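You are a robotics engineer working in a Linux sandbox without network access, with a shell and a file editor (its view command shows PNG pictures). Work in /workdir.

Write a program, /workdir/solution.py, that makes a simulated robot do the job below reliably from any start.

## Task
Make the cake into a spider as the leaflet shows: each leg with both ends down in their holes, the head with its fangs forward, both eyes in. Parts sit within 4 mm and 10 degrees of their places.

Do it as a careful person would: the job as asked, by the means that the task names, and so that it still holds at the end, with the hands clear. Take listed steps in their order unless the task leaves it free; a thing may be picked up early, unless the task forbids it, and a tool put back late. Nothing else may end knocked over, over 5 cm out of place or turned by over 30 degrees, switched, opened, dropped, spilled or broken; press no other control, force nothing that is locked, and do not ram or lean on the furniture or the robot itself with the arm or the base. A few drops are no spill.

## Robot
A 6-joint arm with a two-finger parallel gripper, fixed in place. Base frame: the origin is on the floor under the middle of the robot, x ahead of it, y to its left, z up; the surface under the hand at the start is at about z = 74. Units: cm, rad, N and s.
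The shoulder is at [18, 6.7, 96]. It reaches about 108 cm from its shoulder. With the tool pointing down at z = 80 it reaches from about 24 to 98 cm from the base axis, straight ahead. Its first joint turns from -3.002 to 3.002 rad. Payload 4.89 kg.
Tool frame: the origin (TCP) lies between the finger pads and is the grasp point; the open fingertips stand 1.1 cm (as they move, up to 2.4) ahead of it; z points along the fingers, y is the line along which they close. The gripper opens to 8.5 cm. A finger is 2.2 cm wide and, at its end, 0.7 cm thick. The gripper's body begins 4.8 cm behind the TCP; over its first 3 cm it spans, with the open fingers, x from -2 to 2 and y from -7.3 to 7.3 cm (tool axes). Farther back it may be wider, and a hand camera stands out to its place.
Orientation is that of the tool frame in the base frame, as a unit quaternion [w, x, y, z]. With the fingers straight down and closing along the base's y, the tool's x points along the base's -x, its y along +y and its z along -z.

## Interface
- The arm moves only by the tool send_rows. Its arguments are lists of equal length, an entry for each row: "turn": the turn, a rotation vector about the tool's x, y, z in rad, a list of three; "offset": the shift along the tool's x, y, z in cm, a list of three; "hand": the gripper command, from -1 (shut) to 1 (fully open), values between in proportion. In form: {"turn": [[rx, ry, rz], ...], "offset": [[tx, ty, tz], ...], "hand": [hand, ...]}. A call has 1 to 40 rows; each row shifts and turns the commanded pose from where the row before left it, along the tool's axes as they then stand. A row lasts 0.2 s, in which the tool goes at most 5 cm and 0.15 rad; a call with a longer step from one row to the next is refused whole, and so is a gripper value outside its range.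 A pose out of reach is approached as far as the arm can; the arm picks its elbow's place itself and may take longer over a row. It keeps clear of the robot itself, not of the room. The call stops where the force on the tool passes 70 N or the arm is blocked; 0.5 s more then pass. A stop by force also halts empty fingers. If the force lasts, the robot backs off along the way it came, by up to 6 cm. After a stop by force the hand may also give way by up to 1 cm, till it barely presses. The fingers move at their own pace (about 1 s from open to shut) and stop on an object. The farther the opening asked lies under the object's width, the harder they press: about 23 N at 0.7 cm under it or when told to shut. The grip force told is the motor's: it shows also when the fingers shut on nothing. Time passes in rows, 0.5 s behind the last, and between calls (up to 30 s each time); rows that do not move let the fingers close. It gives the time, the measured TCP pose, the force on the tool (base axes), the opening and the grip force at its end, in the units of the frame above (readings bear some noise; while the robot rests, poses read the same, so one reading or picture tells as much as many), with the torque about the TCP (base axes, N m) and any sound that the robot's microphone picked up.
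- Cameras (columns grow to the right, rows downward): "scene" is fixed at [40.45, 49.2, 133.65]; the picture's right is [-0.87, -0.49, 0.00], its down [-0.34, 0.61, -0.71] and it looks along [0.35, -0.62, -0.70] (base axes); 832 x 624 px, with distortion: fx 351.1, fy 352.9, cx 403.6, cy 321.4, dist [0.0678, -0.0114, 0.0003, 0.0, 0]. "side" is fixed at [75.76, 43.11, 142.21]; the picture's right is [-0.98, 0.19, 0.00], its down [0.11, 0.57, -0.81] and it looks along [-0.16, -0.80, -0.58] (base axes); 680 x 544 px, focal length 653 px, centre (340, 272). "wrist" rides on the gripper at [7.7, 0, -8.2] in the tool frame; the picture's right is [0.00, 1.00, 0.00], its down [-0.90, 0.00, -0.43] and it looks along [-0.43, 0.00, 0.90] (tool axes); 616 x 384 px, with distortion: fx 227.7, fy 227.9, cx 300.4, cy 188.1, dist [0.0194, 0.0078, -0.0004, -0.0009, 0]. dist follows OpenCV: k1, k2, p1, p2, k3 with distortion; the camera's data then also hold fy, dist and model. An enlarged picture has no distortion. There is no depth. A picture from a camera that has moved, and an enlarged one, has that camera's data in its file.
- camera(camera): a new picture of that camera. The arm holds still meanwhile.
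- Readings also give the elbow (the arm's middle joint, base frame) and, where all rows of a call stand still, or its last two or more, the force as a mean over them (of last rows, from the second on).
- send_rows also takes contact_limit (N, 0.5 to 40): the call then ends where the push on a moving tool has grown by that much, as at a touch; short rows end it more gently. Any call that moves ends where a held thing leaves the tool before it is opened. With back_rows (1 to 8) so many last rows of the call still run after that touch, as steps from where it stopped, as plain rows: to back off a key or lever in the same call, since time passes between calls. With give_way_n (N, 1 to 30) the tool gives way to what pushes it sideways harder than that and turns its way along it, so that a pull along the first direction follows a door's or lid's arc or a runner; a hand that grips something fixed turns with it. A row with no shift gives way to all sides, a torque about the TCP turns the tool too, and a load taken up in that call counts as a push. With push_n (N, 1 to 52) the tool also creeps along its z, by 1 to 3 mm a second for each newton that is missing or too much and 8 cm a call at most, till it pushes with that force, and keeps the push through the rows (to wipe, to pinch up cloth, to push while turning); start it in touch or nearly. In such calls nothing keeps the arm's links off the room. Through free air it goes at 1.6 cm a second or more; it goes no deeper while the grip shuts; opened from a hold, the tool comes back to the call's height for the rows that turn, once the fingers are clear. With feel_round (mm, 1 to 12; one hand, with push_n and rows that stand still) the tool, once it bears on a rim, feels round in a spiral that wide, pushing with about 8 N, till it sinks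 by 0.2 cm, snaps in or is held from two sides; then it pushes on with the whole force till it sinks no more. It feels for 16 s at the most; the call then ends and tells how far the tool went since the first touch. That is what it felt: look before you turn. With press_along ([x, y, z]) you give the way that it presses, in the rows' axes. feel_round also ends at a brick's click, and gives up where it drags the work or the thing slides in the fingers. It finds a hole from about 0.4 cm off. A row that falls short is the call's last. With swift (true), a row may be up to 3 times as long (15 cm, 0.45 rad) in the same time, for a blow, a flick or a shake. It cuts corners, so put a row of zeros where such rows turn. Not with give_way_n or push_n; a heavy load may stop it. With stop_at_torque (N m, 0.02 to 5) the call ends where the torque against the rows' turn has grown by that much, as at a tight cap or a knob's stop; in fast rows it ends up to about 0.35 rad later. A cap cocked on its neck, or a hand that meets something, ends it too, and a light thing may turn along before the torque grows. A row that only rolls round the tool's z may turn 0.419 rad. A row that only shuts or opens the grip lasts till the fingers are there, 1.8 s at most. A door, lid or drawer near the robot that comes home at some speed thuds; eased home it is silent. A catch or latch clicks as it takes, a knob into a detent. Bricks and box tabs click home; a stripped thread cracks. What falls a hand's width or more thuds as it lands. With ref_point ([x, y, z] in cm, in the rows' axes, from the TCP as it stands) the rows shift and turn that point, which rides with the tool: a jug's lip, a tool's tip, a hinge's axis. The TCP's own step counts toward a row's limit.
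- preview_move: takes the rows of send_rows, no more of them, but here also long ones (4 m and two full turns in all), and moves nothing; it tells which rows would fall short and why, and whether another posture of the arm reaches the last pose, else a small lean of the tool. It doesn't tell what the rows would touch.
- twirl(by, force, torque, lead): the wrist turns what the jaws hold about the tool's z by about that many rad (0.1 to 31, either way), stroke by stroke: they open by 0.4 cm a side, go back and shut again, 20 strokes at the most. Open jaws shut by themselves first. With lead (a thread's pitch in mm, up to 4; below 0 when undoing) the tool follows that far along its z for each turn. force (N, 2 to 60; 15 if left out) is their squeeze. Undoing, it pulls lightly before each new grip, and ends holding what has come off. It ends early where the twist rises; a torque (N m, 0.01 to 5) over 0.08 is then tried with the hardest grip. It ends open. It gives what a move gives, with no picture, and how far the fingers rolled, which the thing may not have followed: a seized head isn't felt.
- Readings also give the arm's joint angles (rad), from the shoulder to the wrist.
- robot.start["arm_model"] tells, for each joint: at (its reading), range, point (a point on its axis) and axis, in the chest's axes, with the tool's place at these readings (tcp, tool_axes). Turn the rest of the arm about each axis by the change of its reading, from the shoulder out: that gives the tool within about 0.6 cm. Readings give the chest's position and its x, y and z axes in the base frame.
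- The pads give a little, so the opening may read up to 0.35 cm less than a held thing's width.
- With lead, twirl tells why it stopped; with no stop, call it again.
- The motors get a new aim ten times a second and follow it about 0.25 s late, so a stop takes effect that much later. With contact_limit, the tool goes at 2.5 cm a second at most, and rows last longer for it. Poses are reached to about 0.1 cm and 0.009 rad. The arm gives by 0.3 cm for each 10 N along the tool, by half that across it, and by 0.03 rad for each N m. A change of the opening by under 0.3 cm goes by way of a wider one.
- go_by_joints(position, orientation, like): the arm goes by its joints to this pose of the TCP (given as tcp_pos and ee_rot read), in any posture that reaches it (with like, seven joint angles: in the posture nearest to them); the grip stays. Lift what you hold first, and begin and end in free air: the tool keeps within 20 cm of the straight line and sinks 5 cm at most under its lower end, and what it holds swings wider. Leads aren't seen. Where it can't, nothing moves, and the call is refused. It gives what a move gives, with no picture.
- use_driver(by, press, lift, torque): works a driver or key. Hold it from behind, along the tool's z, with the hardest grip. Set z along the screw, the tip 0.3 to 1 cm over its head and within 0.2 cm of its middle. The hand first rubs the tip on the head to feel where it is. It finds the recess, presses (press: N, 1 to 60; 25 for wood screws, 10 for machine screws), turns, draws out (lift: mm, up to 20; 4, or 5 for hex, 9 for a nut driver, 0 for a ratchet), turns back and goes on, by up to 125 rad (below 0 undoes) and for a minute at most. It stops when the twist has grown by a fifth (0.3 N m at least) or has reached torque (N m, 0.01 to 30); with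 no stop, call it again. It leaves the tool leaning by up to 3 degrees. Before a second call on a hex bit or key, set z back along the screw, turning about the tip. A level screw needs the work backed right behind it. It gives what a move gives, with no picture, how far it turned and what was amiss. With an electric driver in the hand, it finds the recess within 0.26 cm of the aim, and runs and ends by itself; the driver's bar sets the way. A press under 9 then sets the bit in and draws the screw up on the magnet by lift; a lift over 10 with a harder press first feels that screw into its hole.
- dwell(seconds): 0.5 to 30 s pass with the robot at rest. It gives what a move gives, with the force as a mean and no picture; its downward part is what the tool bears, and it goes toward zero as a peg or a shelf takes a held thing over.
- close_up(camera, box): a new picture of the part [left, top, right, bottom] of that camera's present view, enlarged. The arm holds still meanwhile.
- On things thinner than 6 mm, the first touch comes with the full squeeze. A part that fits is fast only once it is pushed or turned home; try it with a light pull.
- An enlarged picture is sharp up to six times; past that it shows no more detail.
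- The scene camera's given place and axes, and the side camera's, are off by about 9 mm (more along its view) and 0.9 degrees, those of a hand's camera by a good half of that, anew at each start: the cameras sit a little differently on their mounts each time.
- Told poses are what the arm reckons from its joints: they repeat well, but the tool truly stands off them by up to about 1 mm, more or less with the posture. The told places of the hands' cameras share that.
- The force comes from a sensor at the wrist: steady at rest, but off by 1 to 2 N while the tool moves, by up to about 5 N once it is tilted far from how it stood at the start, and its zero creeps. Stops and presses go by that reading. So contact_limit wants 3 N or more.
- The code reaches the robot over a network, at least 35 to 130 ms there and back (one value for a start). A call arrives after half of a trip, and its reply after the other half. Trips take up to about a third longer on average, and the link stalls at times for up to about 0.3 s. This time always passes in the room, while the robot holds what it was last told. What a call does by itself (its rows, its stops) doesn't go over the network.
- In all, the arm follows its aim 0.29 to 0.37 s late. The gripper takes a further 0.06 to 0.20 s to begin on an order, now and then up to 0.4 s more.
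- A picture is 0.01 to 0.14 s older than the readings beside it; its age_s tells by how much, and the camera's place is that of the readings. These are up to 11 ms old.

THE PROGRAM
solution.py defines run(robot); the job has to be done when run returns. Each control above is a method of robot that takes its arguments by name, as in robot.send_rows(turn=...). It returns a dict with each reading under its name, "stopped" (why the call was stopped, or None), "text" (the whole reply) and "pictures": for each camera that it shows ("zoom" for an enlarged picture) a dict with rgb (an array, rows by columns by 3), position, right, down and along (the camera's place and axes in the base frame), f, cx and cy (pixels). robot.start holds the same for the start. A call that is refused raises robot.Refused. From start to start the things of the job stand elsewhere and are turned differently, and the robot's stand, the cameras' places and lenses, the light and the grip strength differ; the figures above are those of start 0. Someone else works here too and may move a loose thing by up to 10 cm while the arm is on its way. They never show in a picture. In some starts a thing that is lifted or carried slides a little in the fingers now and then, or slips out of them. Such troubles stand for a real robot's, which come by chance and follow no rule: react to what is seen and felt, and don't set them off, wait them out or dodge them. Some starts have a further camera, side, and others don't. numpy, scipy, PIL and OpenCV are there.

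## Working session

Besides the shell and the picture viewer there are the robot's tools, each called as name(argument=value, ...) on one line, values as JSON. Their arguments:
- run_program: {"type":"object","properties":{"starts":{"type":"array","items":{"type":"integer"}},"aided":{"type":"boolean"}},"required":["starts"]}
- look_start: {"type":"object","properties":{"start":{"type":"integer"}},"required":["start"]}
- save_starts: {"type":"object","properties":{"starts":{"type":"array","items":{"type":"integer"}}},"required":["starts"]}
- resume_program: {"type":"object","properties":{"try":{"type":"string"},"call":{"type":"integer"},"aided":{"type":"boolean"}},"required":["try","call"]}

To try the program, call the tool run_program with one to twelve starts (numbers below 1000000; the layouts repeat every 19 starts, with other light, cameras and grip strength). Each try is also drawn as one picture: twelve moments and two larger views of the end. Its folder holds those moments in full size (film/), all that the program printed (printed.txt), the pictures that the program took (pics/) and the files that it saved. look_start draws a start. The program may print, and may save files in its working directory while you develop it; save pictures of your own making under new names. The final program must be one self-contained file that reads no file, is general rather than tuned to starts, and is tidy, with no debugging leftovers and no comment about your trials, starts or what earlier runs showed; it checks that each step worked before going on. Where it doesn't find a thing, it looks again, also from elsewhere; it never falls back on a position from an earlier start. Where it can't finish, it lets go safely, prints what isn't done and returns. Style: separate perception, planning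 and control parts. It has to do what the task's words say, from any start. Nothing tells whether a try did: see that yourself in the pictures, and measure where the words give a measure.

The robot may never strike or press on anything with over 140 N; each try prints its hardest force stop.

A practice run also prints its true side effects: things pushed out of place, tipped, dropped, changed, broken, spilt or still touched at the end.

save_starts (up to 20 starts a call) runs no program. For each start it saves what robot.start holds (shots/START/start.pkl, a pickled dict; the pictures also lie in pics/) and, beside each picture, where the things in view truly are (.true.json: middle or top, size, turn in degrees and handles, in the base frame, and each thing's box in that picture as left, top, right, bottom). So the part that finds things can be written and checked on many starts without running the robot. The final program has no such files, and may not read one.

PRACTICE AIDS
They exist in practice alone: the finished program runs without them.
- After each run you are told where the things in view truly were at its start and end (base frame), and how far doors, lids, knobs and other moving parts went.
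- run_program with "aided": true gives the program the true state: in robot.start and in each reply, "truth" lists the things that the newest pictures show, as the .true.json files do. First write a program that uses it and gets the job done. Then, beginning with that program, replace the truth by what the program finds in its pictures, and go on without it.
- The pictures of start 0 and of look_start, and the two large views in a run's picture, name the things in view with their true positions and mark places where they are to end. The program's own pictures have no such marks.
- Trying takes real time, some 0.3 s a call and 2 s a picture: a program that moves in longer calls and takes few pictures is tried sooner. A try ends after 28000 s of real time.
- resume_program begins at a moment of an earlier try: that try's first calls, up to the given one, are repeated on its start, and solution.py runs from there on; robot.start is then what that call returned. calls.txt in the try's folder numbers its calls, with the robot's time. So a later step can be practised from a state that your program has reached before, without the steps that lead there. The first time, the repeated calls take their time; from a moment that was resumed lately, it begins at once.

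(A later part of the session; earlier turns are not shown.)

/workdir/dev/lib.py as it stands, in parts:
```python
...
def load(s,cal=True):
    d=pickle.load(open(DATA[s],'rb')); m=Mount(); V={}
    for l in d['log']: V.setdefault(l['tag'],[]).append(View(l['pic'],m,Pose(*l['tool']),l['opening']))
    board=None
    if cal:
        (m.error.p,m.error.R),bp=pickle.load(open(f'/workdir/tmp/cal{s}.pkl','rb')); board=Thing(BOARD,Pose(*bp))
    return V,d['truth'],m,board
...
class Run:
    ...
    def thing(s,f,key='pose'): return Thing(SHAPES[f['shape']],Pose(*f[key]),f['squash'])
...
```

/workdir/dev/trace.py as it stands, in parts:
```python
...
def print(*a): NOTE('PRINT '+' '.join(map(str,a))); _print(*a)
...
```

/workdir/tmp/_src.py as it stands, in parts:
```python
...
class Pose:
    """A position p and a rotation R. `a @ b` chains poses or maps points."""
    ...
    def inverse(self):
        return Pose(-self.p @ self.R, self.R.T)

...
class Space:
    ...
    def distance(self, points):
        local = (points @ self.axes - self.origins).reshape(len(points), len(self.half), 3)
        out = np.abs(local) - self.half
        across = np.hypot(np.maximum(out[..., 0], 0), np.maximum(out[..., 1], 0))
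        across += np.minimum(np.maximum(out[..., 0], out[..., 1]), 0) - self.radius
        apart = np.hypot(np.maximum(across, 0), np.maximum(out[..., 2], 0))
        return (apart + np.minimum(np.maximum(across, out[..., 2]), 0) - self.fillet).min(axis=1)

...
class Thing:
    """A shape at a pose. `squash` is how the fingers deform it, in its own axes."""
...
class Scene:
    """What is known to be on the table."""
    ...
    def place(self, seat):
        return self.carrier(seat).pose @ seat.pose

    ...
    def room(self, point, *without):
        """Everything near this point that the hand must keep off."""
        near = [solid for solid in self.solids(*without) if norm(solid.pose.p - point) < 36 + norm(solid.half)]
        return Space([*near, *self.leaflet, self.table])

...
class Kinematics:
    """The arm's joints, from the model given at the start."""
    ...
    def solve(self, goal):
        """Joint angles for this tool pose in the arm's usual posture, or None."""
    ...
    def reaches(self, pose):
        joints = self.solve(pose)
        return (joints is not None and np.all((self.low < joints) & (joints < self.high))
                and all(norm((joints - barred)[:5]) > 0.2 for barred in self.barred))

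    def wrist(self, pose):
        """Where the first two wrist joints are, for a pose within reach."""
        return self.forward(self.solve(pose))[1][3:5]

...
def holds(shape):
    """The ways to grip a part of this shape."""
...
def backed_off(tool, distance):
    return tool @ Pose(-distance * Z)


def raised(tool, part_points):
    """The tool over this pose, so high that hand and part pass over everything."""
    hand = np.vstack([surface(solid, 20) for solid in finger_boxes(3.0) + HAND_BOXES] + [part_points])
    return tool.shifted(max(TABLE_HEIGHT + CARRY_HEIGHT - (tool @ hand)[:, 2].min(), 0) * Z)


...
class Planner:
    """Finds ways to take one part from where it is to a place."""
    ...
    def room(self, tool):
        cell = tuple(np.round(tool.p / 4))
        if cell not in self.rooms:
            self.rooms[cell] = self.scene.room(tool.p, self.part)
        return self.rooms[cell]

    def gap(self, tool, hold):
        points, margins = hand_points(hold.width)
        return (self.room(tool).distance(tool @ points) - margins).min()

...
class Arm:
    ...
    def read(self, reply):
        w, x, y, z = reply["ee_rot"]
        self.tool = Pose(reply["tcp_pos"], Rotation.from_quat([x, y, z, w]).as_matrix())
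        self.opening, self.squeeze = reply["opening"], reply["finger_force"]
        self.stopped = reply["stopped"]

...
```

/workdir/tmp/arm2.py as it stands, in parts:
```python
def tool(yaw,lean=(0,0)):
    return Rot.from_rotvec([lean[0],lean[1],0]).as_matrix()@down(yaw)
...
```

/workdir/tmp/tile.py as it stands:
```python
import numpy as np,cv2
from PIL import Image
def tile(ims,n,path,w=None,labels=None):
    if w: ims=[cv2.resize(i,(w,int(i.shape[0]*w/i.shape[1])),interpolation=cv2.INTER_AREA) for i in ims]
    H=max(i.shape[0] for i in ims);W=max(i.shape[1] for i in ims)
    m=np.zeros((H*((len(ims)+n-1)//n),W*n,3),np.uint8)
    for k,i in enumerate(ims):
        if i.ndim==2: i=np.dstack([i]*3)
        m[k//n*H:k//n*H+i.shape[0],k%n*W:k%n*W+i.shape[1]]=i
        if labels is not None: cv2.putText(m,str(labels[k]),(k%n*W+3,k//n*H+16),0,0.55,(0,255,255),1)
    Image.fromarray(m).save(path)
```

run_program(starts=[68,87,66,52,53,54,55,56,57,58,59,60], aided=true)

```text
start 68: the program ran to its end; ended at 878 s after 396 calls; force stops 0; side effects: none; picture: runs/036_start68/film.png
truly, at the start (base frame, cm): long chocolate leg middle [86.9, -8.4, 80.2], turned 111.0 degrees; short chocolate leg middle [82.7, -10.8, 79.6], turned 111.0 degrees; long chocolate leg middle [78.0, -11.8, 80.2], turned 111.0 degrees; short chocolate leg middle [73.8, -14.2, 79.6], turned 111.0 degrees; long chocolate leg middle [49.5, -57.0, 80.2], turned 141.0 degrees; short chocolate leg middle [47.0, -61.3, 79.6], turned 141.0 degrees; long chocolate leg middle [43.4, -64.5, 80.2], turned 141.0 degrees; short chocolate leg middle [41.0, -68.7, 79.6], turned 141.0 degrees; chocolate spider head middle [20.4, -60.9, 75.9], turned -107.0 degrees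; sugar eye middle [38.0, -74.2, 75.5], turned -146.0 degrees; sugar eye middle [43.9, -53.1, 75.0], turned 43.0 degrees; drying block middle [80.0, -10.5, 77.1], turned -159.0 degrees; marker cap middle [88.9, 4.8, 74.5], turned 25.0 degrees; food pen middle [95.9, 11.7, 80.8], turned -45.0 degrees; pen stand middle [95.8, 11.7, 76.8], turned -135.0 degrees
truly, at the end (base frame, cm): long chocolate leg middle [62.1, -27.4, 80.2], turned 78.0 degrees; short chocolate leg middle [65.4, -30.0, 79.6], turned 49.0 degrees; long chocolate leg middle [68.9, -37.1, 80.2], turned -7.0 degrees; short chocolate leg middle [67.6, -33.1, 79.6], turned 20.0 degrees; long chocolate leg middle [61.2, -44.8, 80.2], turned -83.0 degrees; short chocolate leg middle [57.2, -43.5, 79.6], turned -110.0 degrees; long chocolate leg middle [51.5, -38.0, 80.2], turned -167.0 degrees; short chocolate leg middle [54.1, -41.3, 79.6], turned -139.0 degrees; chocolate spider head middle [57.3, -33.2, 80.6], turned -140.0 degrees; sugar eye middle [56.3, -33.8, 82.8], turned -61.0 degrees; sugar eye middle [58.0, -32.4, 82.8], turned -63.0 degrees; cake board middle [61.0, -36.9, 78.4], turned -135.0 degrees; leaflet middle [83.5, -47.8, 87.3], turned -133.0 degrees; drying block middle [80.0, -10.5, 77.1], turned -159.0 degrees; topper stand middle [35.7, -47.9, 75.1], turned -108.0 degrees; drying block middle [44.6, -62.3, 77.1], turned -129.0 degrees
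The spider is complete.

start 87: the program ran to its end; ended at 863 s after 391 calls; force stops 0; side effects: none; picture: runs/036_start87/film.png
truly, at the start (base frame, cm): long chocolate leg middle [86.9, -8.4, 80.2], turned 111.0 degrees; short chocolate leg middle [82.7, -10.9, 79.6], turned 111.0 degrees; long chocolate leg middle [78.0, -11.8, 80.2], turned 111.0 degrees; short chocolate leg middle [73.8, -14.3, 79.6], turned 111.0 degrees; long chocolate leg middle [49.4, -57.0, 80.2], turned 141.0 degrees; short chocolate leg middle [47.0, -61.3, 79.6], turned 141.0 degrees; long chocolate leg middle [43.4, -64.5, 80.2], turned 141.0 degrees; short chocolate leg middle [40.9, -68.7, 79.6], turned 141.0 degrees; chocolate spider head middle [20.3, -60.9, 75.9], turned -107.0 degrees; sugar eye middle [38.0, -74.2, 75.5], turned -146.0 degrees; sugar eye middle [43.9, -53.1, 75.0], turned 43.0 degrees; drying block middle [80.0, -10.5, 77.1], turned -159.0 degrees
truly, at the end (base frame, cm): long chocolate leg middle [62.1, -27.5, 80.2], turned 77.0 degrees; short chocolate leg middle [65.4, -30.0, 79.6], turned 50.0 degrees; long chocolate leg middle [68.9, -37.1, 80.2], turned -7.0 degrees; short chocolate leg middle [67.6, -33.2, 79.6], turned 22.0 degrees; long chocolate leg middle [61.2, -44.8, 80.2], turned -84.0 degrees; short chocolate leg middle [57.2, -43.5, 79.6], turned -111.0 degrees; long chocolate leg middle [51.5, -38.0, 80.2], turned -167.0 degrees; short chocolate leg middle [54.0, -41.3, 79.6], turned -139.0 degrees; chocolate spider head middle [57.2, -33.2, 80.6], turned -136.0 degrees; sugar eye middle [56.3, -33.8, 82.8], turned -59.0 degrees; sugar eye middle [57.9, -32.3, 82.8], turned 1.0 degrees; cake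 board middle [61.0, -36.9, 78.4], turned -135.0 degrees; leaflet middle [83.5, -47.8, 87.3], turned -134.0 degrees; drying block middle [80.0, -10.5, 77.1], turned -159.0 degrees; topper stand middle [35.7, -47.9, 75.1], turned -108.0 degrees; drying block middle [44.5, -62.3, 77.1], turned -129.0 degrees
The spider is complete.

start 66: the program ran to its end; ended at 652 s after 326 calls; force stops 0; side effects: none; picture: runs/036_start66/film.png
truly, at the start (base frame, cm): long chocolate leg middle [84.2, 6.8, 80.2], turned 144.0 degrees; short chocolate leg middle [82.0, 2.4, 79.6], turned 144.0 degrees; long chocolate leg middle [78.6, -1.0, 80.2], turned 144.0 degrees; short chocolate leg middle [76.4, -5.3, 79.6], turned 144.0 degrees; long chocolate leg middle [43.7, -42.9, 80.2], turned 138.0 degrees; short chocolate leg middle [41.0, -47.0, 79.6], turned 138.0 degrees; long chocolate leg middle [37.2, -50.0, 80.2], turned 138.0 degrees; short chocolate leg middle [34.6, -54.1, 79.6], turned 138.0 degrees; chocolate spider head middle [50.2, -58.0, 75.9], turned -173.0 degrees; sugar eye middle [33.9, -28.8, 75.5], turned 126.0 degrees; sugar eye middle [40.9, -60.7, 75.5], turned 25.0 degrees; topper stand middle [33.2, -36.1, 75.1], turned -135.0 degrees; drying block middle [38.5, -47.9, 77.1], turned -132.0 degrees
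truly, at the end (base frame, cm): long chocolate leg middle [62.1, -13.3, 80.2], turned 77.0 degrees; short chocolate leg middle [67.6, -19.1, 79.6], turned 21.0 degrees; long chocolate leg middle [68.9, -23.0, 80.2], turned -7.0 degrees; short chocolate leg middle [54.1, -27.2, 79.6], turned -138.0 degrees; long chocolate leg middle [61.2, -30.7, 80.2], turned -83.0 degrees; short chocolate leg middle [57.2, -29.4, 79.6], turned -112.0 degrees; long chocolate leg middle [51.5, -23.9, 80.2], turned -168.0 degrees; short chocolate leg middle [65.3, -15.9, 79.6], turned 49.0 degrees; chocolate spider head middle [57.3, -19.0, 80.6], turned -134.0 degrees; sugar eye middle [56.4, -19.7, 82.8], turned -131.0 degrees; sugar eye middle [58.0, -18.1, 82.8], turned 111.0 degrees; cake board middle [61.0, -22.8, 78.4], turned -135.0 degrees; leaflet middle [76.5, -40.9, 87.3], turned -137.0 degrees; drying block middle [79.6, 1.2, 77.1], turned -126.0 degrees; topper stand middle [33.2, -36.1, 75.1], turned -135.0 degrees; drying block middle [38.5, -47.9, 77.1], turned -132.0 degrees
The spider is complete.

start 52: the program ran to its end; ended at 668 s after 340 calls; force stops 0; side effects: none; picture: runs/036_start52/film.png
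truly, at the start (base frame, cm): long chocolate leg middle [69.1, -8.6, 80.2], turned 166.0 degrees; short chocolate leg middle [68.7, -13.5, 79.6], turned 166.0 degrees; long chocolate leg middle [66.7, -17.9, 80.2], turned 166.0 degrees; short chocolate leg middle [66.3, -22.8, 79.6], turned 166.0 degrees; long chocolate leg middle [34.2, -58.6, 80.2], turned 127.0 degrees; short chocolate leg middle [30.9, -62.2, 79.6], turned 127.0 degrees; long chocolate leg middle [26.5, -64.4, 80.2], turned 127.0 degrees; short chocolate leg middle [23.2, -67.9, 79.6], turned 127.0 degrees; chocolate spider head middle [20.9, -53.0, 76.7], turned -138.0 degrees; sugar eye middle [14.4, -46.4, 75.5], turned 115.0 degrees; sugar eye middle [29.7, -45.7, 75.5], turned 133.0 degrees; topper stand middle [18.0, -55.7, 75.1], turned -138.0 degrees; drying block middle [28.2, -62.6, 77.1], turned -143.0 degrees
truly, at the end (base frame, cm): long chocolate leg middle [48.0, -27.5, 80.2], turned 78.0 degrees; short chocolate leg middle [51.2, -30.0, 79.6], turned 49.0 degrees; long chocolate leg middle [54.7, -37.1, 80.2], turned -7.0 degrees; short chocolate leg middle [53.5, -33.2, 79.6], turned 21.0 degrees; long chocolate leg middle [47.1, -44.8, 80.2], turned -84.0 degrees; short chocolate leg middle [43.1, -43.5, 79.6], turned -110.0 degrees; long chocolate leg middle [37.4, -38.0, 80.2], turned -167.0 degrees; short chocolate leg middle [39.9, -41.3, 79.6], turned -139.0 degrees; chocolate spider head middle [43.1, -33.2, 80.6], turned -137.0 degrees; sugar eye middle [43.8, -32.3, 82.8], turned 66.0 degrees; sugar eye middle [42.1, -33.8, 82.8], turned 152.0 degrees; cake board middle [46.8, -36.9, 78.4], turned -135.0 degrees; leaflet middle [65.7, -51.8, 87.3], turned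 -134.0 degrees; drying block middle [66.8, -15.5, 77.1], turned -104.0 degrees; drying block middle [28.2, -62.6, 77.1], turned -143.0 degrees; topper stand middle [18.0, -55.7, 75.1], turned -138.0 degrees
The spider is complete.

start 53: the program ran to its end; ended at 663 s after 326 calls; force stops 0; side effects: none; picture: runs/036_start53/film.png
truly, at the start (base frame, cm): long chocolate leg middle [84.5, -18.0, 80.2], turned 160.0 degrees; short chocolate leg middle [83.6, -22.7, 79.6], turned 160.0 degrees; long chocolate leg middle [81.2, -27.0, 80.2], turned 160.0 degrees; short chocolate leg middle [80.2, -31.7, 79.6], turned 160.0 degrees; long chocolate leg middle [45.6, -65.9, 80.2], turned 132.0 degrees; short chocolate leg middle [42.6, -69.7, 79.6], turned 132.0 degrees; long chocolate leg middle [38.5, -72.3, 80.2], turned 132.0 degrees; short chocolate leg middle [35.5, -76.2, 79.6], turned 132.0 degrees; chocolate spider head middle [29.4, -59.7, 76.7], turned -117.0 degrees; sugar eye middle [45.1, -77.6, 75.5], turned 133.0 degrees; sugar eye middle [36.3, -45.0, 75.5], turned 65.0 degrees; topper stand middle [27.6, -63.3, 75.1], turned -117.0 degrees
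truly, at the end (base frame, cm): long chocolate leg middle [58.6, -38.1, 80.2], turned 78.0 degrees; short chocolate leg middle [61.8, -40.6, 79.6], turned 49.0 degrees; long chocolate leg middle [65.4, -47.7, 80.2], turned -6.0 degrees; short chocolate leg middle [64.1, -43.8, 79.6], turned 22.0 degrees; long chocolate leg middle [57.6, -55.4, 80.2], turned -83.0 degrees; short chocolate leg middle [53.7, -54.1, 79.6], turned -111.0 degrees; long chocolate leg middle [48.0, -48.6, 80.2], turned -167.0 degrees; short chocolate leg middle [50.5, -51.9, 79.6], turned -139.0 degrees; chocolate spider head middle [53.7, -43.9, 80.6], turned -137.0 degrees; sugar eye middle [54.4, -43.0, 82.8], turned -157.0 degrees; sugar eye middle [52.8, -44.5, 82.8], turned 105.0 degrees; cake board middle [57.4, -47.5, 78.4], turned -135.0 degrees; leaflet middle [81.1, -57.0, 87.3], turned -134.0 degrees; drying block middle [81.6, -24.6, 77.1], turned -110.0 degrees; drying block middle [40.0, -70.4, 77.1], turned -138.0 degrees; topper stand middle [27.6, -63.3, 75.1], turned -117.0 degrees
The spider is complete.

start 54: the program ran to its end; ended at 657 s after 329 calls; force stops 0; side effects: none; picture: runs/036_start54/film.png
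truly, at the start (base frame, cm): long chocolate leg middle [87.6, 7.1, 80.2], turned 168.0 degrees; short chocolate leg middle [87.4, 2.3, 79.6], turned 168.0 degrees; long chocolate leg middle [85.5, -2.2, 80.2], turned 168.0 degrees; short chocolate leg middle [85.3, -7.1, 79.6], turned 168.0 degrees; long chocolate leg middle [51.3, -45.3, 80.2], turned 132.0 degrees; short chocolate leg middle [48.3, -49.1, 79.6], turned 132.0 degrees; long chocolate leg middle [44.2, -51.7, 80.2], turned 132.0 degrees; short chocolate leg middle [41.1, -55.5, 79.6], turned 132.0 degrees; chocolate spider head middle [27.6, -53.1, 75.9], turned -141.0 degrees; sugar eye middle [49.2, -59.9, 75.5], turned 121.0 degrees; sugar eye middle [42.9, -24.0, 75.5], turned -12.0 degrees
truly, at the end (base frame, cm): long chocolate leg middle [65.6, -16.8, 80.2], turned 78.0 degrees; short chocolate leg middle [68.9, -19.4, 79.6], turned 48.0 degrees; long chocolate leg middle [72.4, -26.5, 80.2], turned -8.0 degrees; short chocolate leg middle [71.1, -22.6, 79.6], turned 21.0 degrees; long chocolate leg middle [64.7, -34.2, 80.2], turned -83.0 degrees; short chocolate leg middle [60.8, -32.9, 79.6], turned -111.0 degrees; long chocolate leg middle [55.1, -27.4, 80.2], turned -167.0 degrees; short chocolate leg middle [57.6, -30.7, 79.6], turned -139.0 degrees; chocolate spider head middle [60.8, -22.6, 80.6], turned -134.0 degrees; sugar eye middle [61.4, -21.6, 82.8], turned -158.0 degrees; sugar eye middle [59.9, -23.3, 82.8], turned -16.0 degrees; cake board middle [64.5, -26.3, 78.4], turned -135.0 degrees; leaflet middle [85.1, -39.4, 87.3], turned -136.0 degrees; drying block middle [85.6, 0.2, 77.1], turned -102.0 degrees; topper stand middle [36.8, -39.6, 75.1], turned -135.0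 degrees; drying block middle [45.7, -49.8, 77.1], turned -138.0 degrees
The spider is complete.

start 55: the program ran to its end; ended at 760 s after 380 calls; force stops 0; side effects: none; picture: runs/036_start55/film.png
truly, at the start (base frame, cm): long chocolate leg middle [88.4, -15.0, 80.2], turned 108.0 degrees; short chocolate leg middle [84.0, -17.3, 79.6], turned 108.0 degrees; long chocolate leg middle [79.2, -18.0, 80.2], turned 108.0 degrees; short chocolate leg middle [74.9, -20.2, 79.6], turned 108.0 degrees; long chocolate leg middle [49.1, -68.5, 80.2], turned 141.0 degrees; short chocolate leg middle [46.7, -72.7, 79.6], turned 141.0 degrees; long chocolate leg middle [43.0, -76.0, 80.2], turned 141.0 degrees; short chocolate leg middle [40.6, -80.2, 79.6], turned 141.0 degrees; chocolate spider head middle [31.4, -70.1, 75.7], turned 122.0 degrees; sugar eye middle [20.7, -59.2, 75.5], turned 121.0 degrees; sugar eye middle [36.3, -47.7, 75.5], turned -29.0 degrees; topper stand middle [34.3, -62.1, 75.1], turned -146.0 degrees
truly, at the end (base frame, cm): long chocolate leg middle [62.1, -34.5, 80.2], turned 77.0 degrees; short chocolate leg middle [65.4, -37.1, 79.6], turned 49.0 degrees; long chocolate leg middle [68.9, -44.2, 80.2], turned -7.0 degrees; short chocolate leg middle [67.6, -40.2, 79.6], turned 21.0 degrees; long chocolate leg middle [61.2, -51.9, 80.2], turned -83.0 degrees; short chocolate leg middle [57.3, -50.6, 79.6], turned -112.0 degrees; long chocolate leg middle [51.5, -45.1, 80.2], turned -167.0 degrees; short chocolate leg middle [54.1, -48.4, 79.6], turned -140.0 degrees; chocolate spider head middle [57.3, -40.2, 80.6], turned -135.0 degrees; sugar eye middle [58.0, -39.2, 82.8], turned 61.0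 degrees; sugar eye middle [56.3, -40.9, 82.8], turned 10.0 degrees; cake board middle [61.0, -44.0, 78.4], turned -135.0 degrees; leaflet middle [78.1, -61.0, 87.3], turned -135.0 degrees; drying block middle [81.4, -16.8, 77.1], turned -162.0 degrees; topper stand middle [34.3, -62.1, 75.1], turned -146.0 degrees; drying block middle [44.2, -73.8, 77.1], turned -129.0 degrees
rear left long leg: the long leg cannot be set in as it is held
The spider is complete.

start 56: the program ran to its end; ended at 669 s after 328 calls; force stops 0; side effects: none; picture: runs/036_start56/film.png
truly, at the start (base frame, cm): long chocolate leg middle [92.7, -7.3, 80.2], turned 132.0 degrees; short chocolate leg middle [89.7, -11.1, 79.6], turned 132.0 degrees; long chocolate leg middle [85.6, -13.7, 80.2], turned 132.0 degrees; short chocolate leg middle [82.6, -17.5, 79.6], turned 132.0 degrees; long chocolate leg middle [50.0, -48.7, 80.2], turned 126.0 degrees; short chocolate leg middle [46.6, -52.2, 79.6], turned 126.0 degrees; long chocolate leg middle [42.3, -54.4, 80.2], turned 126.0 degrees; short chocolate leg middle [38.9, -57.9, 79.6], turned 126.0 degrees; chocolate spider head middle [36.3, -33.7, 75.8], turned 123.0 degrees; sugar eye middle [28.0, -52.5, 75.5], turned 33.0 degrees; sugar eye middle [34.7, -63.6, 75.5], turned -170.0 degrees; topper stand middle [34.0, -41.2, 75.1], turned -147.0 degrees
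truly, at the end (base frame, cm): long chocolate leg middle [62.1, -20.3, 80.2], turned 76.0 degrees; short chocolate leg middle [65.4, -22.9, 79.6], turned 49.0 degrees; long chocolate leg middle [68.9, -30.1, 80.2], turned -7.0 degrees; short chocolate leg middle [67.6, -26.1, 79.6], turned 20.0 degrees; long chocolate leg middle [61.2, -37.7, 80.2], turned -83.0 degrees; short chocolate leg middle [57.3, -36.5, 79.6], turned -112.0 degrees; long chocolate leg middle [51.5, -30.9, 80.2], turned -167.0 degrees; short chocolate leg middle [54.1, -34.2, 79.6], turned -140.0 degrees; chocolate spider head middle [57.3, -26.1, 80.6], turned -136.0 degrees; sugar eye middle [56.3, -26.8, 82.8], turned 69.0 degrees; sugar eye middle [58.0, -25.2, 82.8], turned -3.0 degrees; cake board middle [61.0, -29.8, 78.4], turned -135.0 degrees; leaflet middle [77.1, -46.6, 87.3], turned -134.0 degrees; drying block middle [87.1, -11.8, 77.1], turned -138.0 degrees; topper stand middle [34.0, -41.2, 75.1], turned -147.0 degrees; drying block middle [43.9, -52.6, 77.1], turned -144.0 degrees
The spider is complete.

start 57: the program ran to its end; ended at 674 s after 336 calls; force stops 0; side effects: none; picture: runs/036_start57/film.png
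truly, at the start (base frame, cm): long chocolate leg middle [88.9, -7.5, 80.2], turned 105.0 degrees; short chocolate leg middle [84.5, -9.6, 79.6], turned 105.0 degrees; long chocolate leg middle [79.7, -10.0, 80.2], turned 105.0 degrees; short chocolate leg middle [75.3, -12.1, 79.6], turned 105.0 degrees; long chocolate leg middle [53.1, -53.2, 80.2], turned 133.0 degrees; short chocolate leg middle [50.1, -57.1, 79.6], turned 132.0 degrees; long chocolate leg middle [46.0, -59.7, 80.2], turned 133.0 degrees; short chocolate leg middle [43.0, -63.6, 79.6], turned 132.0 degrees; chocolate spider head middle [46.1, -43.6, 75.8], turned 17.0 degrees; sugar eye middle [33.3, -68.4, 75.5], turned 3.0 degrees; sugar eye middle [25.5, -51.4, 75.5], turned 155.0 degrees; drying block middle [81.9, -9.0, 77.1], turned -165.0 degrees; cake board middle [64.5, -33.4, 78.4], turned -135.0 degrees
truly, at the end (base frame, cm): long chocolate leg middle [65.7, -23.9, 80.2], turned 77.0 degrees; short chocolate leg middle [68.9, -26.5, 79.6], turned 49.0 degrees; long chocolate leg middle [72.4, -33.6, 80.2], turned -6.0 degrees; short chocolate leg middle [71.1, -29.7, 79.6], turned 22.0 degrees; long chocolate leg middle [64.7, -41.3, 80.2], turned -83.0 degrees; short chocolate leg middle [60.8, -40.0, 79.6], turned -111.0 degrees; long chocolate leg middle [55.0, -34.5, 80.2], turned -166.0 degrees; short chocolate leg middle [57.6, -37.8, 79.6], turned -138.0 degrees; chocolate spider head middle [60.8, -29.7, 80.6], turned -138.0 degrees; sugar eye middle [61.5, -28.7, 82.8], turned 107.0 degrees; sugar eye middle [59.8, -30.3, 82.8], turned -160.0 degrees; cake board middle [64.5, -33.4, 78.4], turned -135.0 degrees; leaflet middle [81.0, -50.8, 87.3], turned -134.0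 degrees; drying block middle [81.9, -9.0, 77.1], turned -165.0 degrees; topper stand middle [38.0, -48.7, 75.1], turned -149.0 degrees; drying block middle [47.5, -57.8, 77.1], turned -138.0 degrees
The spider is complete.

start 58: the program ran to its end; ended at 668 s after 329 calls; force stops 0; side effects: none; picture: runs/036_start58/film.png
truly, at the start (base frame, cm): long chocolate leg middle [88.4, -5.4, 80.2], turned 128.0 degrees; short chocolate leg middle [85.2, -9.0, 79.6], turned 128.0 degrees; long chocolate leg middle [80.9, -11.3, 80.2], turned 128.0 degrees; short chocolate leg middle [77.6, -14.9, 79.6], turned 128.0 degrees; long chocolate leg middle [49.8, -55.6, 80.2], turned 138.0 degrees; short chocolate leg middle [47.2, -59.7, 79.6], turned 138.0 degrees; long chocolate leg middle [43.4, -62.7, 80.2], turned 138.0 degrees; short chocolate leg middle [40.8, -66.8, 79.6], turned 138.0 degrees; chocolate spider head middle [24.7, -49.9, 75.9], turned 23.0 degrees; sugar eye middle [33.2, -40.5, 75.5], turned -90.0 degrees; sugar eye middle [37.1, -75.8, 75.5], turned -53.0 degrees; topper stand middle [33.3, -50.2, 75.1], turned -135.0 degrees; drying block middle [44.6, -60.6, 77.1], turned -132.0 degrees
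truly, at the end (base frame, cm): long chocolate leg middle [62.1, -27.5, 80.2], turned 77.0 degrees; short chocolate leg middle [65.4, -30.0, 79.6], turned 49.0 degrees; long chocolate leg middle [68.9, -37.2, 80.2], turned -7.0 degrees; short chocolate leg middle [67.6, -33.2, 79.6], turned 22.0 degrees; long chocolate leg middle [61.2, -44.8, 80.2], turned -83.0 degrees; short chocolate leg middle [57.2, -43.5, 79.6], turned -110.0 degrees; long chocolate leg middle [51.5, -38.0, 80.2], turned -167.0 degrees; short chocolate leg middle [54.1, -41.3, 79.6], turned -139.0 degrees; chocolate spider head middle [57.3, -33.2, 80.6], turned -133.0 degrees; sugar eye middle [56.4, -33.9, 82.8], turned -74.0 degrees; sugar eye middle [57.9, -32.3, 82.8], turned 40.0 degrees; cake board middle [61.0, -36.9, 78.4], turned -135.0 degrees; leaflet middle [77.2, -54.1, 87.3], turned -133.0 degrees; drying block middle [82.5, -9.5, 77.1], turned -142.0 degrees; drying block middle [44.6, -60.6, 77.1], turned -132.0 degrees; topper stand middle [33.3, -50.2, 75.1], turned -135.0 degrees
The spider is complete.

start 59: the program ran to its end; ended at 656 s after 326 calls; force stops 0; side effects: none; picture: runs/036_start59/film.png
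truly, at the start (base frame, cm): long chocolate leg middle [84.8, 6.4, 80.2], turned 147.0 degrees; short chocolate leg middle [82.9, 1.9, 79.6], turned 147.0 degrees; long chocolate leg middle [79.6, -1.6, 80.2], turned 147.0 degrees; short chocolate leg middle [77.6, -6.1, 79.6], turned 147.0 degrees; long chocolate leg middle [46.0, -39.2, 80.2], turned 139.0 degrees; short chocolate leg middle [43.4, -43.3, 79.6], turned 139.0 degrees; long chocolate leg middle [39.7, -46.4, 80.2], turned 139.0 degrees; short chocolate leg middle [37.1, -50.6, 79.6], turned 139.0 degrees; chocolate spider head middle [37.2, -63.2, 75.9], turned 49.0 degrees; sugar eye middle [49.6, -50.5, 75.5], turned 143.0 degrees; sugar eye middle [26.7, -35.0, 75.5], turned 123.0 degrees; drying block middle [40.9, -44.3, 77.1], turned -131.0 degrees; topper stand middle [33.2, -36.0, 75.1], turned -135.0 degrees
truly, at the end (base frame, cm): long chocolate leg middle [62.1, -13.3, 80.2], turned 77.0 degrees; short chocolate leg middle [65.4, -15.9, 79.6], turned 49.0 degrees; long chocolate leg middle [68.9, -23.0, 80.2], turned -7.0 degrees; short chocolate leg middle [67.6, -19.0, 79.6], turned 21.0 degrees; long chocolate leg middle [61.2, -30.7, 80.2], turned -83.0 degrees; short chocolate leg middle [57.2, -29.4, 79.6], turned -111.0 degrees; long chocolate leg middle [51.5, -23.9, 80.2], turned -167.0 degrees; short chocolate leg middle [54.1, -27.2, 79.6], turned -139.0 degrees; chocolate spider head middle [57.2, -19.1, 80.6], turned -135.0 degrees; sugar eye middle [56.4, -19.8, 82.8], turned 173.0 degrees; sugar eye middle [57.9, -18.1, 82.8], turned -158.0 degrees; cake board middle [61.0, -22.7, 78.4], turned -135.0 degrees; leaflet middle [80.1, -36.3, 87.3], turned -135.0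 degrees; drying block middle [80.5, 0.6, 77.1], turned -123.0 degrees; drying block middle [40.9, -44.3, 77.1], turned -131.0 degrees; topper stand middle [33.2, -36.0, 75.1], turned -135.0 degrees
The spider is complete.

start 60: the program ran to its end; ended at 673 s after 328 calls; force stops 0; side effects: none; picture: runs/036_start60/film.png
truly, at the start (base frame, cm): long chocolate leg middle [96.4, -14.4, 80.2], turned 117.0 degrees; short chocolate leg middle [92.5, -17.3, 79.6], turned 117.0 degrees; long chocolate leg middle [87.9, -18.8, 80.2], turned 117.0 degrees; short chocolate leg middle [83.9, -21.7, 79.6], turned 117.0 degrees; long chocolate leg middle [48.3, -57.8, 80.2], turned 137.0 degrees; short chocolate leg middle [45.7, -61.9, 79.6], turned 137.0 degrees; long chocolate leg middle [41.8, -64.9, 80.2], turned 137.0 degrees; short chocolate leg middle [39.2, -68.9, 79.6], turned 137.0 degrees; chocolate spider head middle [24.8, -65.2, 75.9], turned -132.0 degrees; sugar eye middle [26.2, -57.8, 75.5], turned 134.0 degrees; sugar eye middle [43.2, -48.1, 75.5], turned -49.0 degrees; topper stand middle [33.3, -50.2, 75.1], turned -135.0 degrees; cake board middle [61.0, -36.9, 78.4], turned -135.0 degrees; drying block middle [43.1, -62.8, 77.1], turned -133.0 degrees; leaflet middle [78.6, -53.5, 87.3], turned -135.0 degrees
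truly, at the end (base frame, cm): long chocolate leg middle [62.0, -27.4, 80.2], turned 77.0 degrees; short chocolate leg middle [65.4, -30.0, 79.6], turned 48.0 degrees; long chocolate leg middle [68.9, -37.1, 80.2], turned -7.0 degrees; short chocolate leg middle [67.6, -33.1, 79.6], turned 20.0 degrees; long chocolate leg middle [61.2, -44.8, 80.2], turned -83.0 degrees; short chocolate leg middle [57.3, -43.5, 79.6], turned -111.0 degrees; long chocolate leg middle [51.5, -38.0, 80.2], turned -167.0 degrees; short chocolate leg middle [54.1, -41.3, 79.6], turned -139.0 degrees; chocolate spider head middle [57.2, -33.2, 80.6], turned -136.0 degrees; sugar eye middle [57.9, -32.3, 82.8], turned -74.0 degrees; sugar eye middle [56.3, -33.9, 82.8], turned -38.0 degrees; cake board middle [61.0, -36.9, 78.4], turned -135.0 degrees; leaflet middle [78.6, -53.5, 87.3], turned -135.0 degrees; drying block middle [89.8, -17.3, 77.1], turned -153.0 degrees; topper stand middle [33.3, -50.2, 75.1], turned -135.0 degrees; drying block middle [43.1, -62.8, 77.1], turned -133.0 degrees
The spider is complete.
```

```bash
cd /workdir; python dev/brief.py '036_start*' | grep -v -E "^[A-Z]+ t[0-9]+ c[0-9]+ L[0-9]+: (F[0-9.]+ )+(h[7-9][0-9] |h100 |stop )+OK(d0.3)?$" | grep -v -E "^  (inspect.* t[01]$|end|PRINT The spider|survey 8 legs)" | cut -c1-230
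```

```text
##### 036_start52
RLLL t244 c140 L26: F0.30 h91 h99 h100(v45 0.0,-0.0,-0.1 r-0,4,-0) h100 h90 OK
RRLL t320 c186 L26: F0.38 h96 h91 h94(v56 -0.0,-0.1,0.1 r0,6,-0) h100 h88 OK
RE t589 c312 L0: F0.50 h80 h88 h90 h91(v93 0.0,-0.1,0.2 r0,-0,0) OKd0.3
##### 036_start53
H t441 c232 L0: SLIP F0.92 h94 h88 h92 h88 OK
##### 036_start54
RRLL t316 c175 L26: F0.56 h93 h88 h89(v54 -0.0,0.1,-0.0 r1,5,0) h92 h85 OK
H t433 c235 L0: F1.28 h96 h89 h97 SLIP h93 OK
##### 036_start55
RLLL t246 c131 L26: F0.64 h93
  PRINT rear left long leg: the long leg cannot be set in as it is held h92
  survey 4 legs; head [ 31.6 -70.5 76.4] t45; eye [ 20.8 -59.2 76. ] t0; eye [ 36.3 -47.8 76. ] t0 stand=True
  inspect: head [ 31.64 -70.53  76.39] t44
H t503 c283 L23: F0.90 h91 h97 h100 SLIP h98 OK
##### 036_start56
RLLL t243 c131 L26: F0.40 h92 h96 h97(v44 -0.0,0.0,0.0 r1,4,-0) h94 h90 OK
  inspect: head [ 35.99 -33.36  76.37] t46
H t433 c234 L34: SLIP F1.12 h89 h81 h82 h74 OK
##### 036_start57
  inspect: head [ 46.53 -43.4   76.37] t45
H t425 c241 L23: F1.20 h67 h75 h76 stop h94 OK
##### 036_start58
RLLL t242 c131 L26: F0.46 h90 h92 h95(v44 -0.0,-0.1,-0.1 r-0,3,-0) h94 h86 OK
H t435 c234 L0: F2.02 h87 h90 h91 SLIP h89(v72 0.1,0.0,-0.2 r-0,1,1) OK
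LE t511 c271 L0: F0.78 h91(v80 -0.1,-0.1,0.2 r-1,-5,-0) h93 h89 h95 OKd0.3
##### 036_start59
H t434 c232 L0: SLIP F1.10 h91 h89 h88 h79 OK
##### 036_start60
RLLL t242 c131 L26: F0.28 h93 h65 h100(v44 0.0,0.0,-0.1 r0,3,0) h97 h88 OK
H t438 c234 L0: SLIP SLIP F1.06 h90(v69 0.1,-0.1,-0.4 r-1,0,-2) h89 h94 w67(v71 0.0,-0.0,-0.0) h93 OK
RE t605 c300 L0: F0.74 h86 h82 h79 h85(v91 0.1,0.1,0.2 r-0,-0,0) OK
##### 036_start66
RRLL t326 c175 L26: F0.60 h95 h97 h94(v54 -0.0,0.0,0.0 r0,3,0) h90 OK
H t439 c232 L0: F1.58 h91 h90 w68(v69 0.0,-0.0,-0.0) h87 h88 OK
LE t514 c268 L0: F1.26 h87 h87 h92 h91(v82 0.0,0.0,0.2 r-0,0,0) OKd0.3
##### 036_start68
H t426 c232 L0: F1.24 h93 h91 h96 SLIP h91 NO[ 0.04 -0.08 0.92] h93 stop h70 OK
  inspect: eye [ 43.61 -52.9   75.05] t99
  inspect: eye [ 43.59 -52.9   75.06] t100
  NOTE bare v91 [ 23. -68.  74.] True
SE t652 c314 L15: F0.50 h97 h82
  inspect: eye [ 22.48 -67.95  75.01] t96
  NOTE bare v98 [ 23. -68.  74.] True
SE t744 c342 L46: F0.32 h59(v100 0.0,0.0,0.0 r0,0,0) h32(v101 0.0,0.0,0.0 r0,0,0)
##### 036_start87
RLLL t239 c131 L26: F0.30 h93 h96 h92(v44 -0.0,-0.1,-0.0 r0,4,0) h94 h84 OK
H t429 c234 L0: SLIP F1.14 h95 h97 h94 h95(v72 -0.0,0.0,0.2 r-1,-1,-0) OK
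  inspect: eye [ 43.54 -52.89  75.04] t98
  inspect: eye [ 43.55 -52.89  75.04] t98
  NOTE bare v90 [ 23. -68.  74.] True
SE t645 c309 L16: F0.36 h88 h95
  inspect: eye [ 22.63 -67.82  74.99] t96
  NOTE bare v97 [ 23. -68.  74.] True
SE t726 c336 L57: F0.82 h89 h89
```

```bash
cd /workdir; grep -n -A14 "== rear left long" runs/036_start55/trace.txt | cut -c1-150 | head -24; ls shots/17; cat > tmp/v.py <<'E'
exec(open('dev/lib.py').read())
r=Run('036_start55'); K=Kinematics(pickle.load(open('shots/17/start.pkl','rb')))
board=r.thing([f for f in r.fits if f['shape']=='cake board' and f['who']=='calibrate'][-1]); sc=Scene(board)
for s in sc.seats[:4]: sc.fitted[s.label]=Thing(s.shape,sc.place(s))
for seat in sc.seats[:8]:
    pl=Planner(K,sc,sc.fitted.get(seat.label) or Thing(seat.shape,Pose()))
    for h in holds(seat.shape)[:4]:
        t=sc.place(seat)@h.tool; P=[t,backed_off(t,6),raised(t,h.tool.inverse()@seat.shape.tips)]
        if h is holds(seat.shape)[3]: print(seat.label,[round(pl.gap(p,h),2) for p in P],[K.reaches(p) for p in P],[round(pl.room(p).distance(K.wrist(p)).min(),1) if K.solve(p) is not None else None for p in P],[K.solve(p)[2].round(2) if K.solve(p) is not None else None for p in P])
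E
python tmp/v.py
```

```text
82:== rear left long leg t=246.3 call=131 from [ 48.7 -68.3  84.8] lean=26
83-  opening 2.66 -> 2.64 sq=0.1 f=[0.2, 0.0, 0.0]
84-  fit confirm long leg v41 q=0.93 d=[-0.02 -0.09  0.  ] r=[-0.2 -0.  -0.9]
85-  creep(0.5, 4.0) left=[-0.06  0.01  0.04] rot=0.6 f=[0.8, 0.8, 0.0] sq=0.1
86-  creep(0.3, 4.0) left=[ 0.    0.04 -0.03] rot=0.4 f=[0.8, 0.5, 0.3] sq=0.0
87-  opening 1.58 -> 1.59 sq=0.8 f=[0.5, 0.8, 0.3]
88-  mean squeeze 0.64
89-  held long leg v42 q=0.93 d=[0. 0. 0.] r=[0. 0. 0.] z=87.37
90-PRINT rear left long leg: the long leg cannot be set in as it is held
91-  held long leg v43 q=0.92 d=[-0.   -0.02  0.01] r=[ 0.5  0.5 -0.4] z=88.32
92-  creep(0.1, 4.0) left=[0.01 0.03 0.05] rot=0.1 f=[0.6, 1.0, 0.0] sq=1.0
93-  opening 2.66 -> 2.68 sq=0.1 f=[0.5, 1.1, 0.1]
94-  fit spot_stand topper stand v44 q=0.97 d=[-0.21  0.09  0.02] r=[0.  0.  1.9]
95-survey: long leg [ 79.1 -17.6  84.8] t0; long leg [ 42.6 -75.7  84.8] t0; long leg [ 88.3 -14.6  84.8] t0; long leg [ 48.7 -68.3  84.8] t0; head [ 
96:== rear left long leg t=310.1 call=173 from [ 48.7 -68.3  84.8] lean=26
97-  opening 2.66 -> 2.68 sq=0.0 f=[0.6, -0.2, -0.4]
98-  fit confirm long leg v56 q=0.93 d=[ 0.01 -0.07  0.  ] r=[-0.1 -0.  -0.5]
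99-  creep(0.5, 4.0) left=[-0.05 -0.05 -0.01] rot=0.3 f=[0.7, 0.9, 0.6] sq=0.1
100-  creep(0.3, 4.0) left=[ 0.01  0.   -0.04] rot=0.6 f=[1.0, 0.8, 0.1] sq=0.0
101-  opening 1.58 -> 1.59 sq=0.5 f=[1.0, 0.7, 0.1]
102-  mean squeeze 0.36
103-  held long leg v57 q=0.92 d=[0. 0. 0.] r=[0. 0. 0.] z=87.37
104-  held long leg v58 q=0.90 d=[0. 0. 0.] r=[0. 0. 0.] z=97.62
105-  fit watch_place cake board v58 q=0.82 d=[0.01 0.06 0.  ] r=[-0.  -0.  -0.1]
pics
start.pkl
rear left short leg [np.float64(0.38), np.float64(4.83), np.float64(10.66)] [True, True, True] [np.float64(26.0), np.float64(31.9), np.float64(38.5)] [np.float64(1.17), np.float64(1.05), np.float64(1.0)]
front left short leg [np.float64(0.38), np.float64(4.83), np.float64(10.66)] [True, True, True] [np.float64(28.5), np.float64(33.9), np.float64(39.7)] [np.float64(1.55), np.float64(1.49), np.float64(1.41)]
rear right short leg [np.float64(0.38), np.float64(4.83), np.float64(10.68)] [True, True, True] [np.float64(25.2), np.float64(30.4), np.float64(37.7)] [np.float64(1.01), np.float64(0.85), np.float64(0.83)]
front right short leg [np.float64(0.38), np.float64(4.83), np.float64(10.68)] [True, True, True] [np.float64(25.8), np.float64(30.6), np.float64(37.5)] [np.float64(1.4), np.float64(1.31), np.float64(1.26)]
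rear left long leg [np.float64(0.98), np.float64(6.14), np.float64(11.87)] [True, True, True] [np.float64(27.7), np.float64(30.3), np.float64(36.3)] [np.float64(0.73), np.float64(0.43), np.float64(0.41)]
front left long leg [np.float64(0.98), np.float64(6.14), np.float64(11.88)] [True, True, True] [np.float64(30.0), np.float64(35.4), np.float64(40.4)] [np.float64(1.88), np.float64(1.86), np.float64(1.74)]
rear right long leg [np.float64(0.98), np.float64(6.14), np.float64(11.89)] [True, False, False] [np.float64(27.5), None, None] [np.float64(0.55), None, None]
front right long leg [np.float64(0.98), np.float64(6.14), np.float64(11.91)] [True, True, True] [np.float64(28.1), np.float64(32.8), np.float64(38.8)] [np.float64(1.73), np.float64(1.7), np.float64(1.61)]
```

```bash
cd /workdir && ls && wc -l src/*.py && cat build.sh && awk 'length>120 {print FILENAME": "FNR": "length}' src/*.py
```

```text
__pycache__
build.sh
dev
pics
runs
shots
solution.py
src
start0
tmp
  155 src/00_geometry.py
  245 src/10_shapes.py
  203 src/20_view.py
  190 src/30_find.py
  152 src/35_scene.py
   92 src/40_kinematics.py
  199 src/45_plan.py
  123 src/60_control.py
  154 src/65_lookout.py
  290 src/70_job.py
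 1803 total
#!/bin/sh
cd /workdir; cat src/*.py "$@" > solution.py; python -m py_compile solution.py && wc -l solution.py
src/10_shapes.py: 142: 122
src/20_view.py: 9: 121
src/45_plan.py: 30: 121
```

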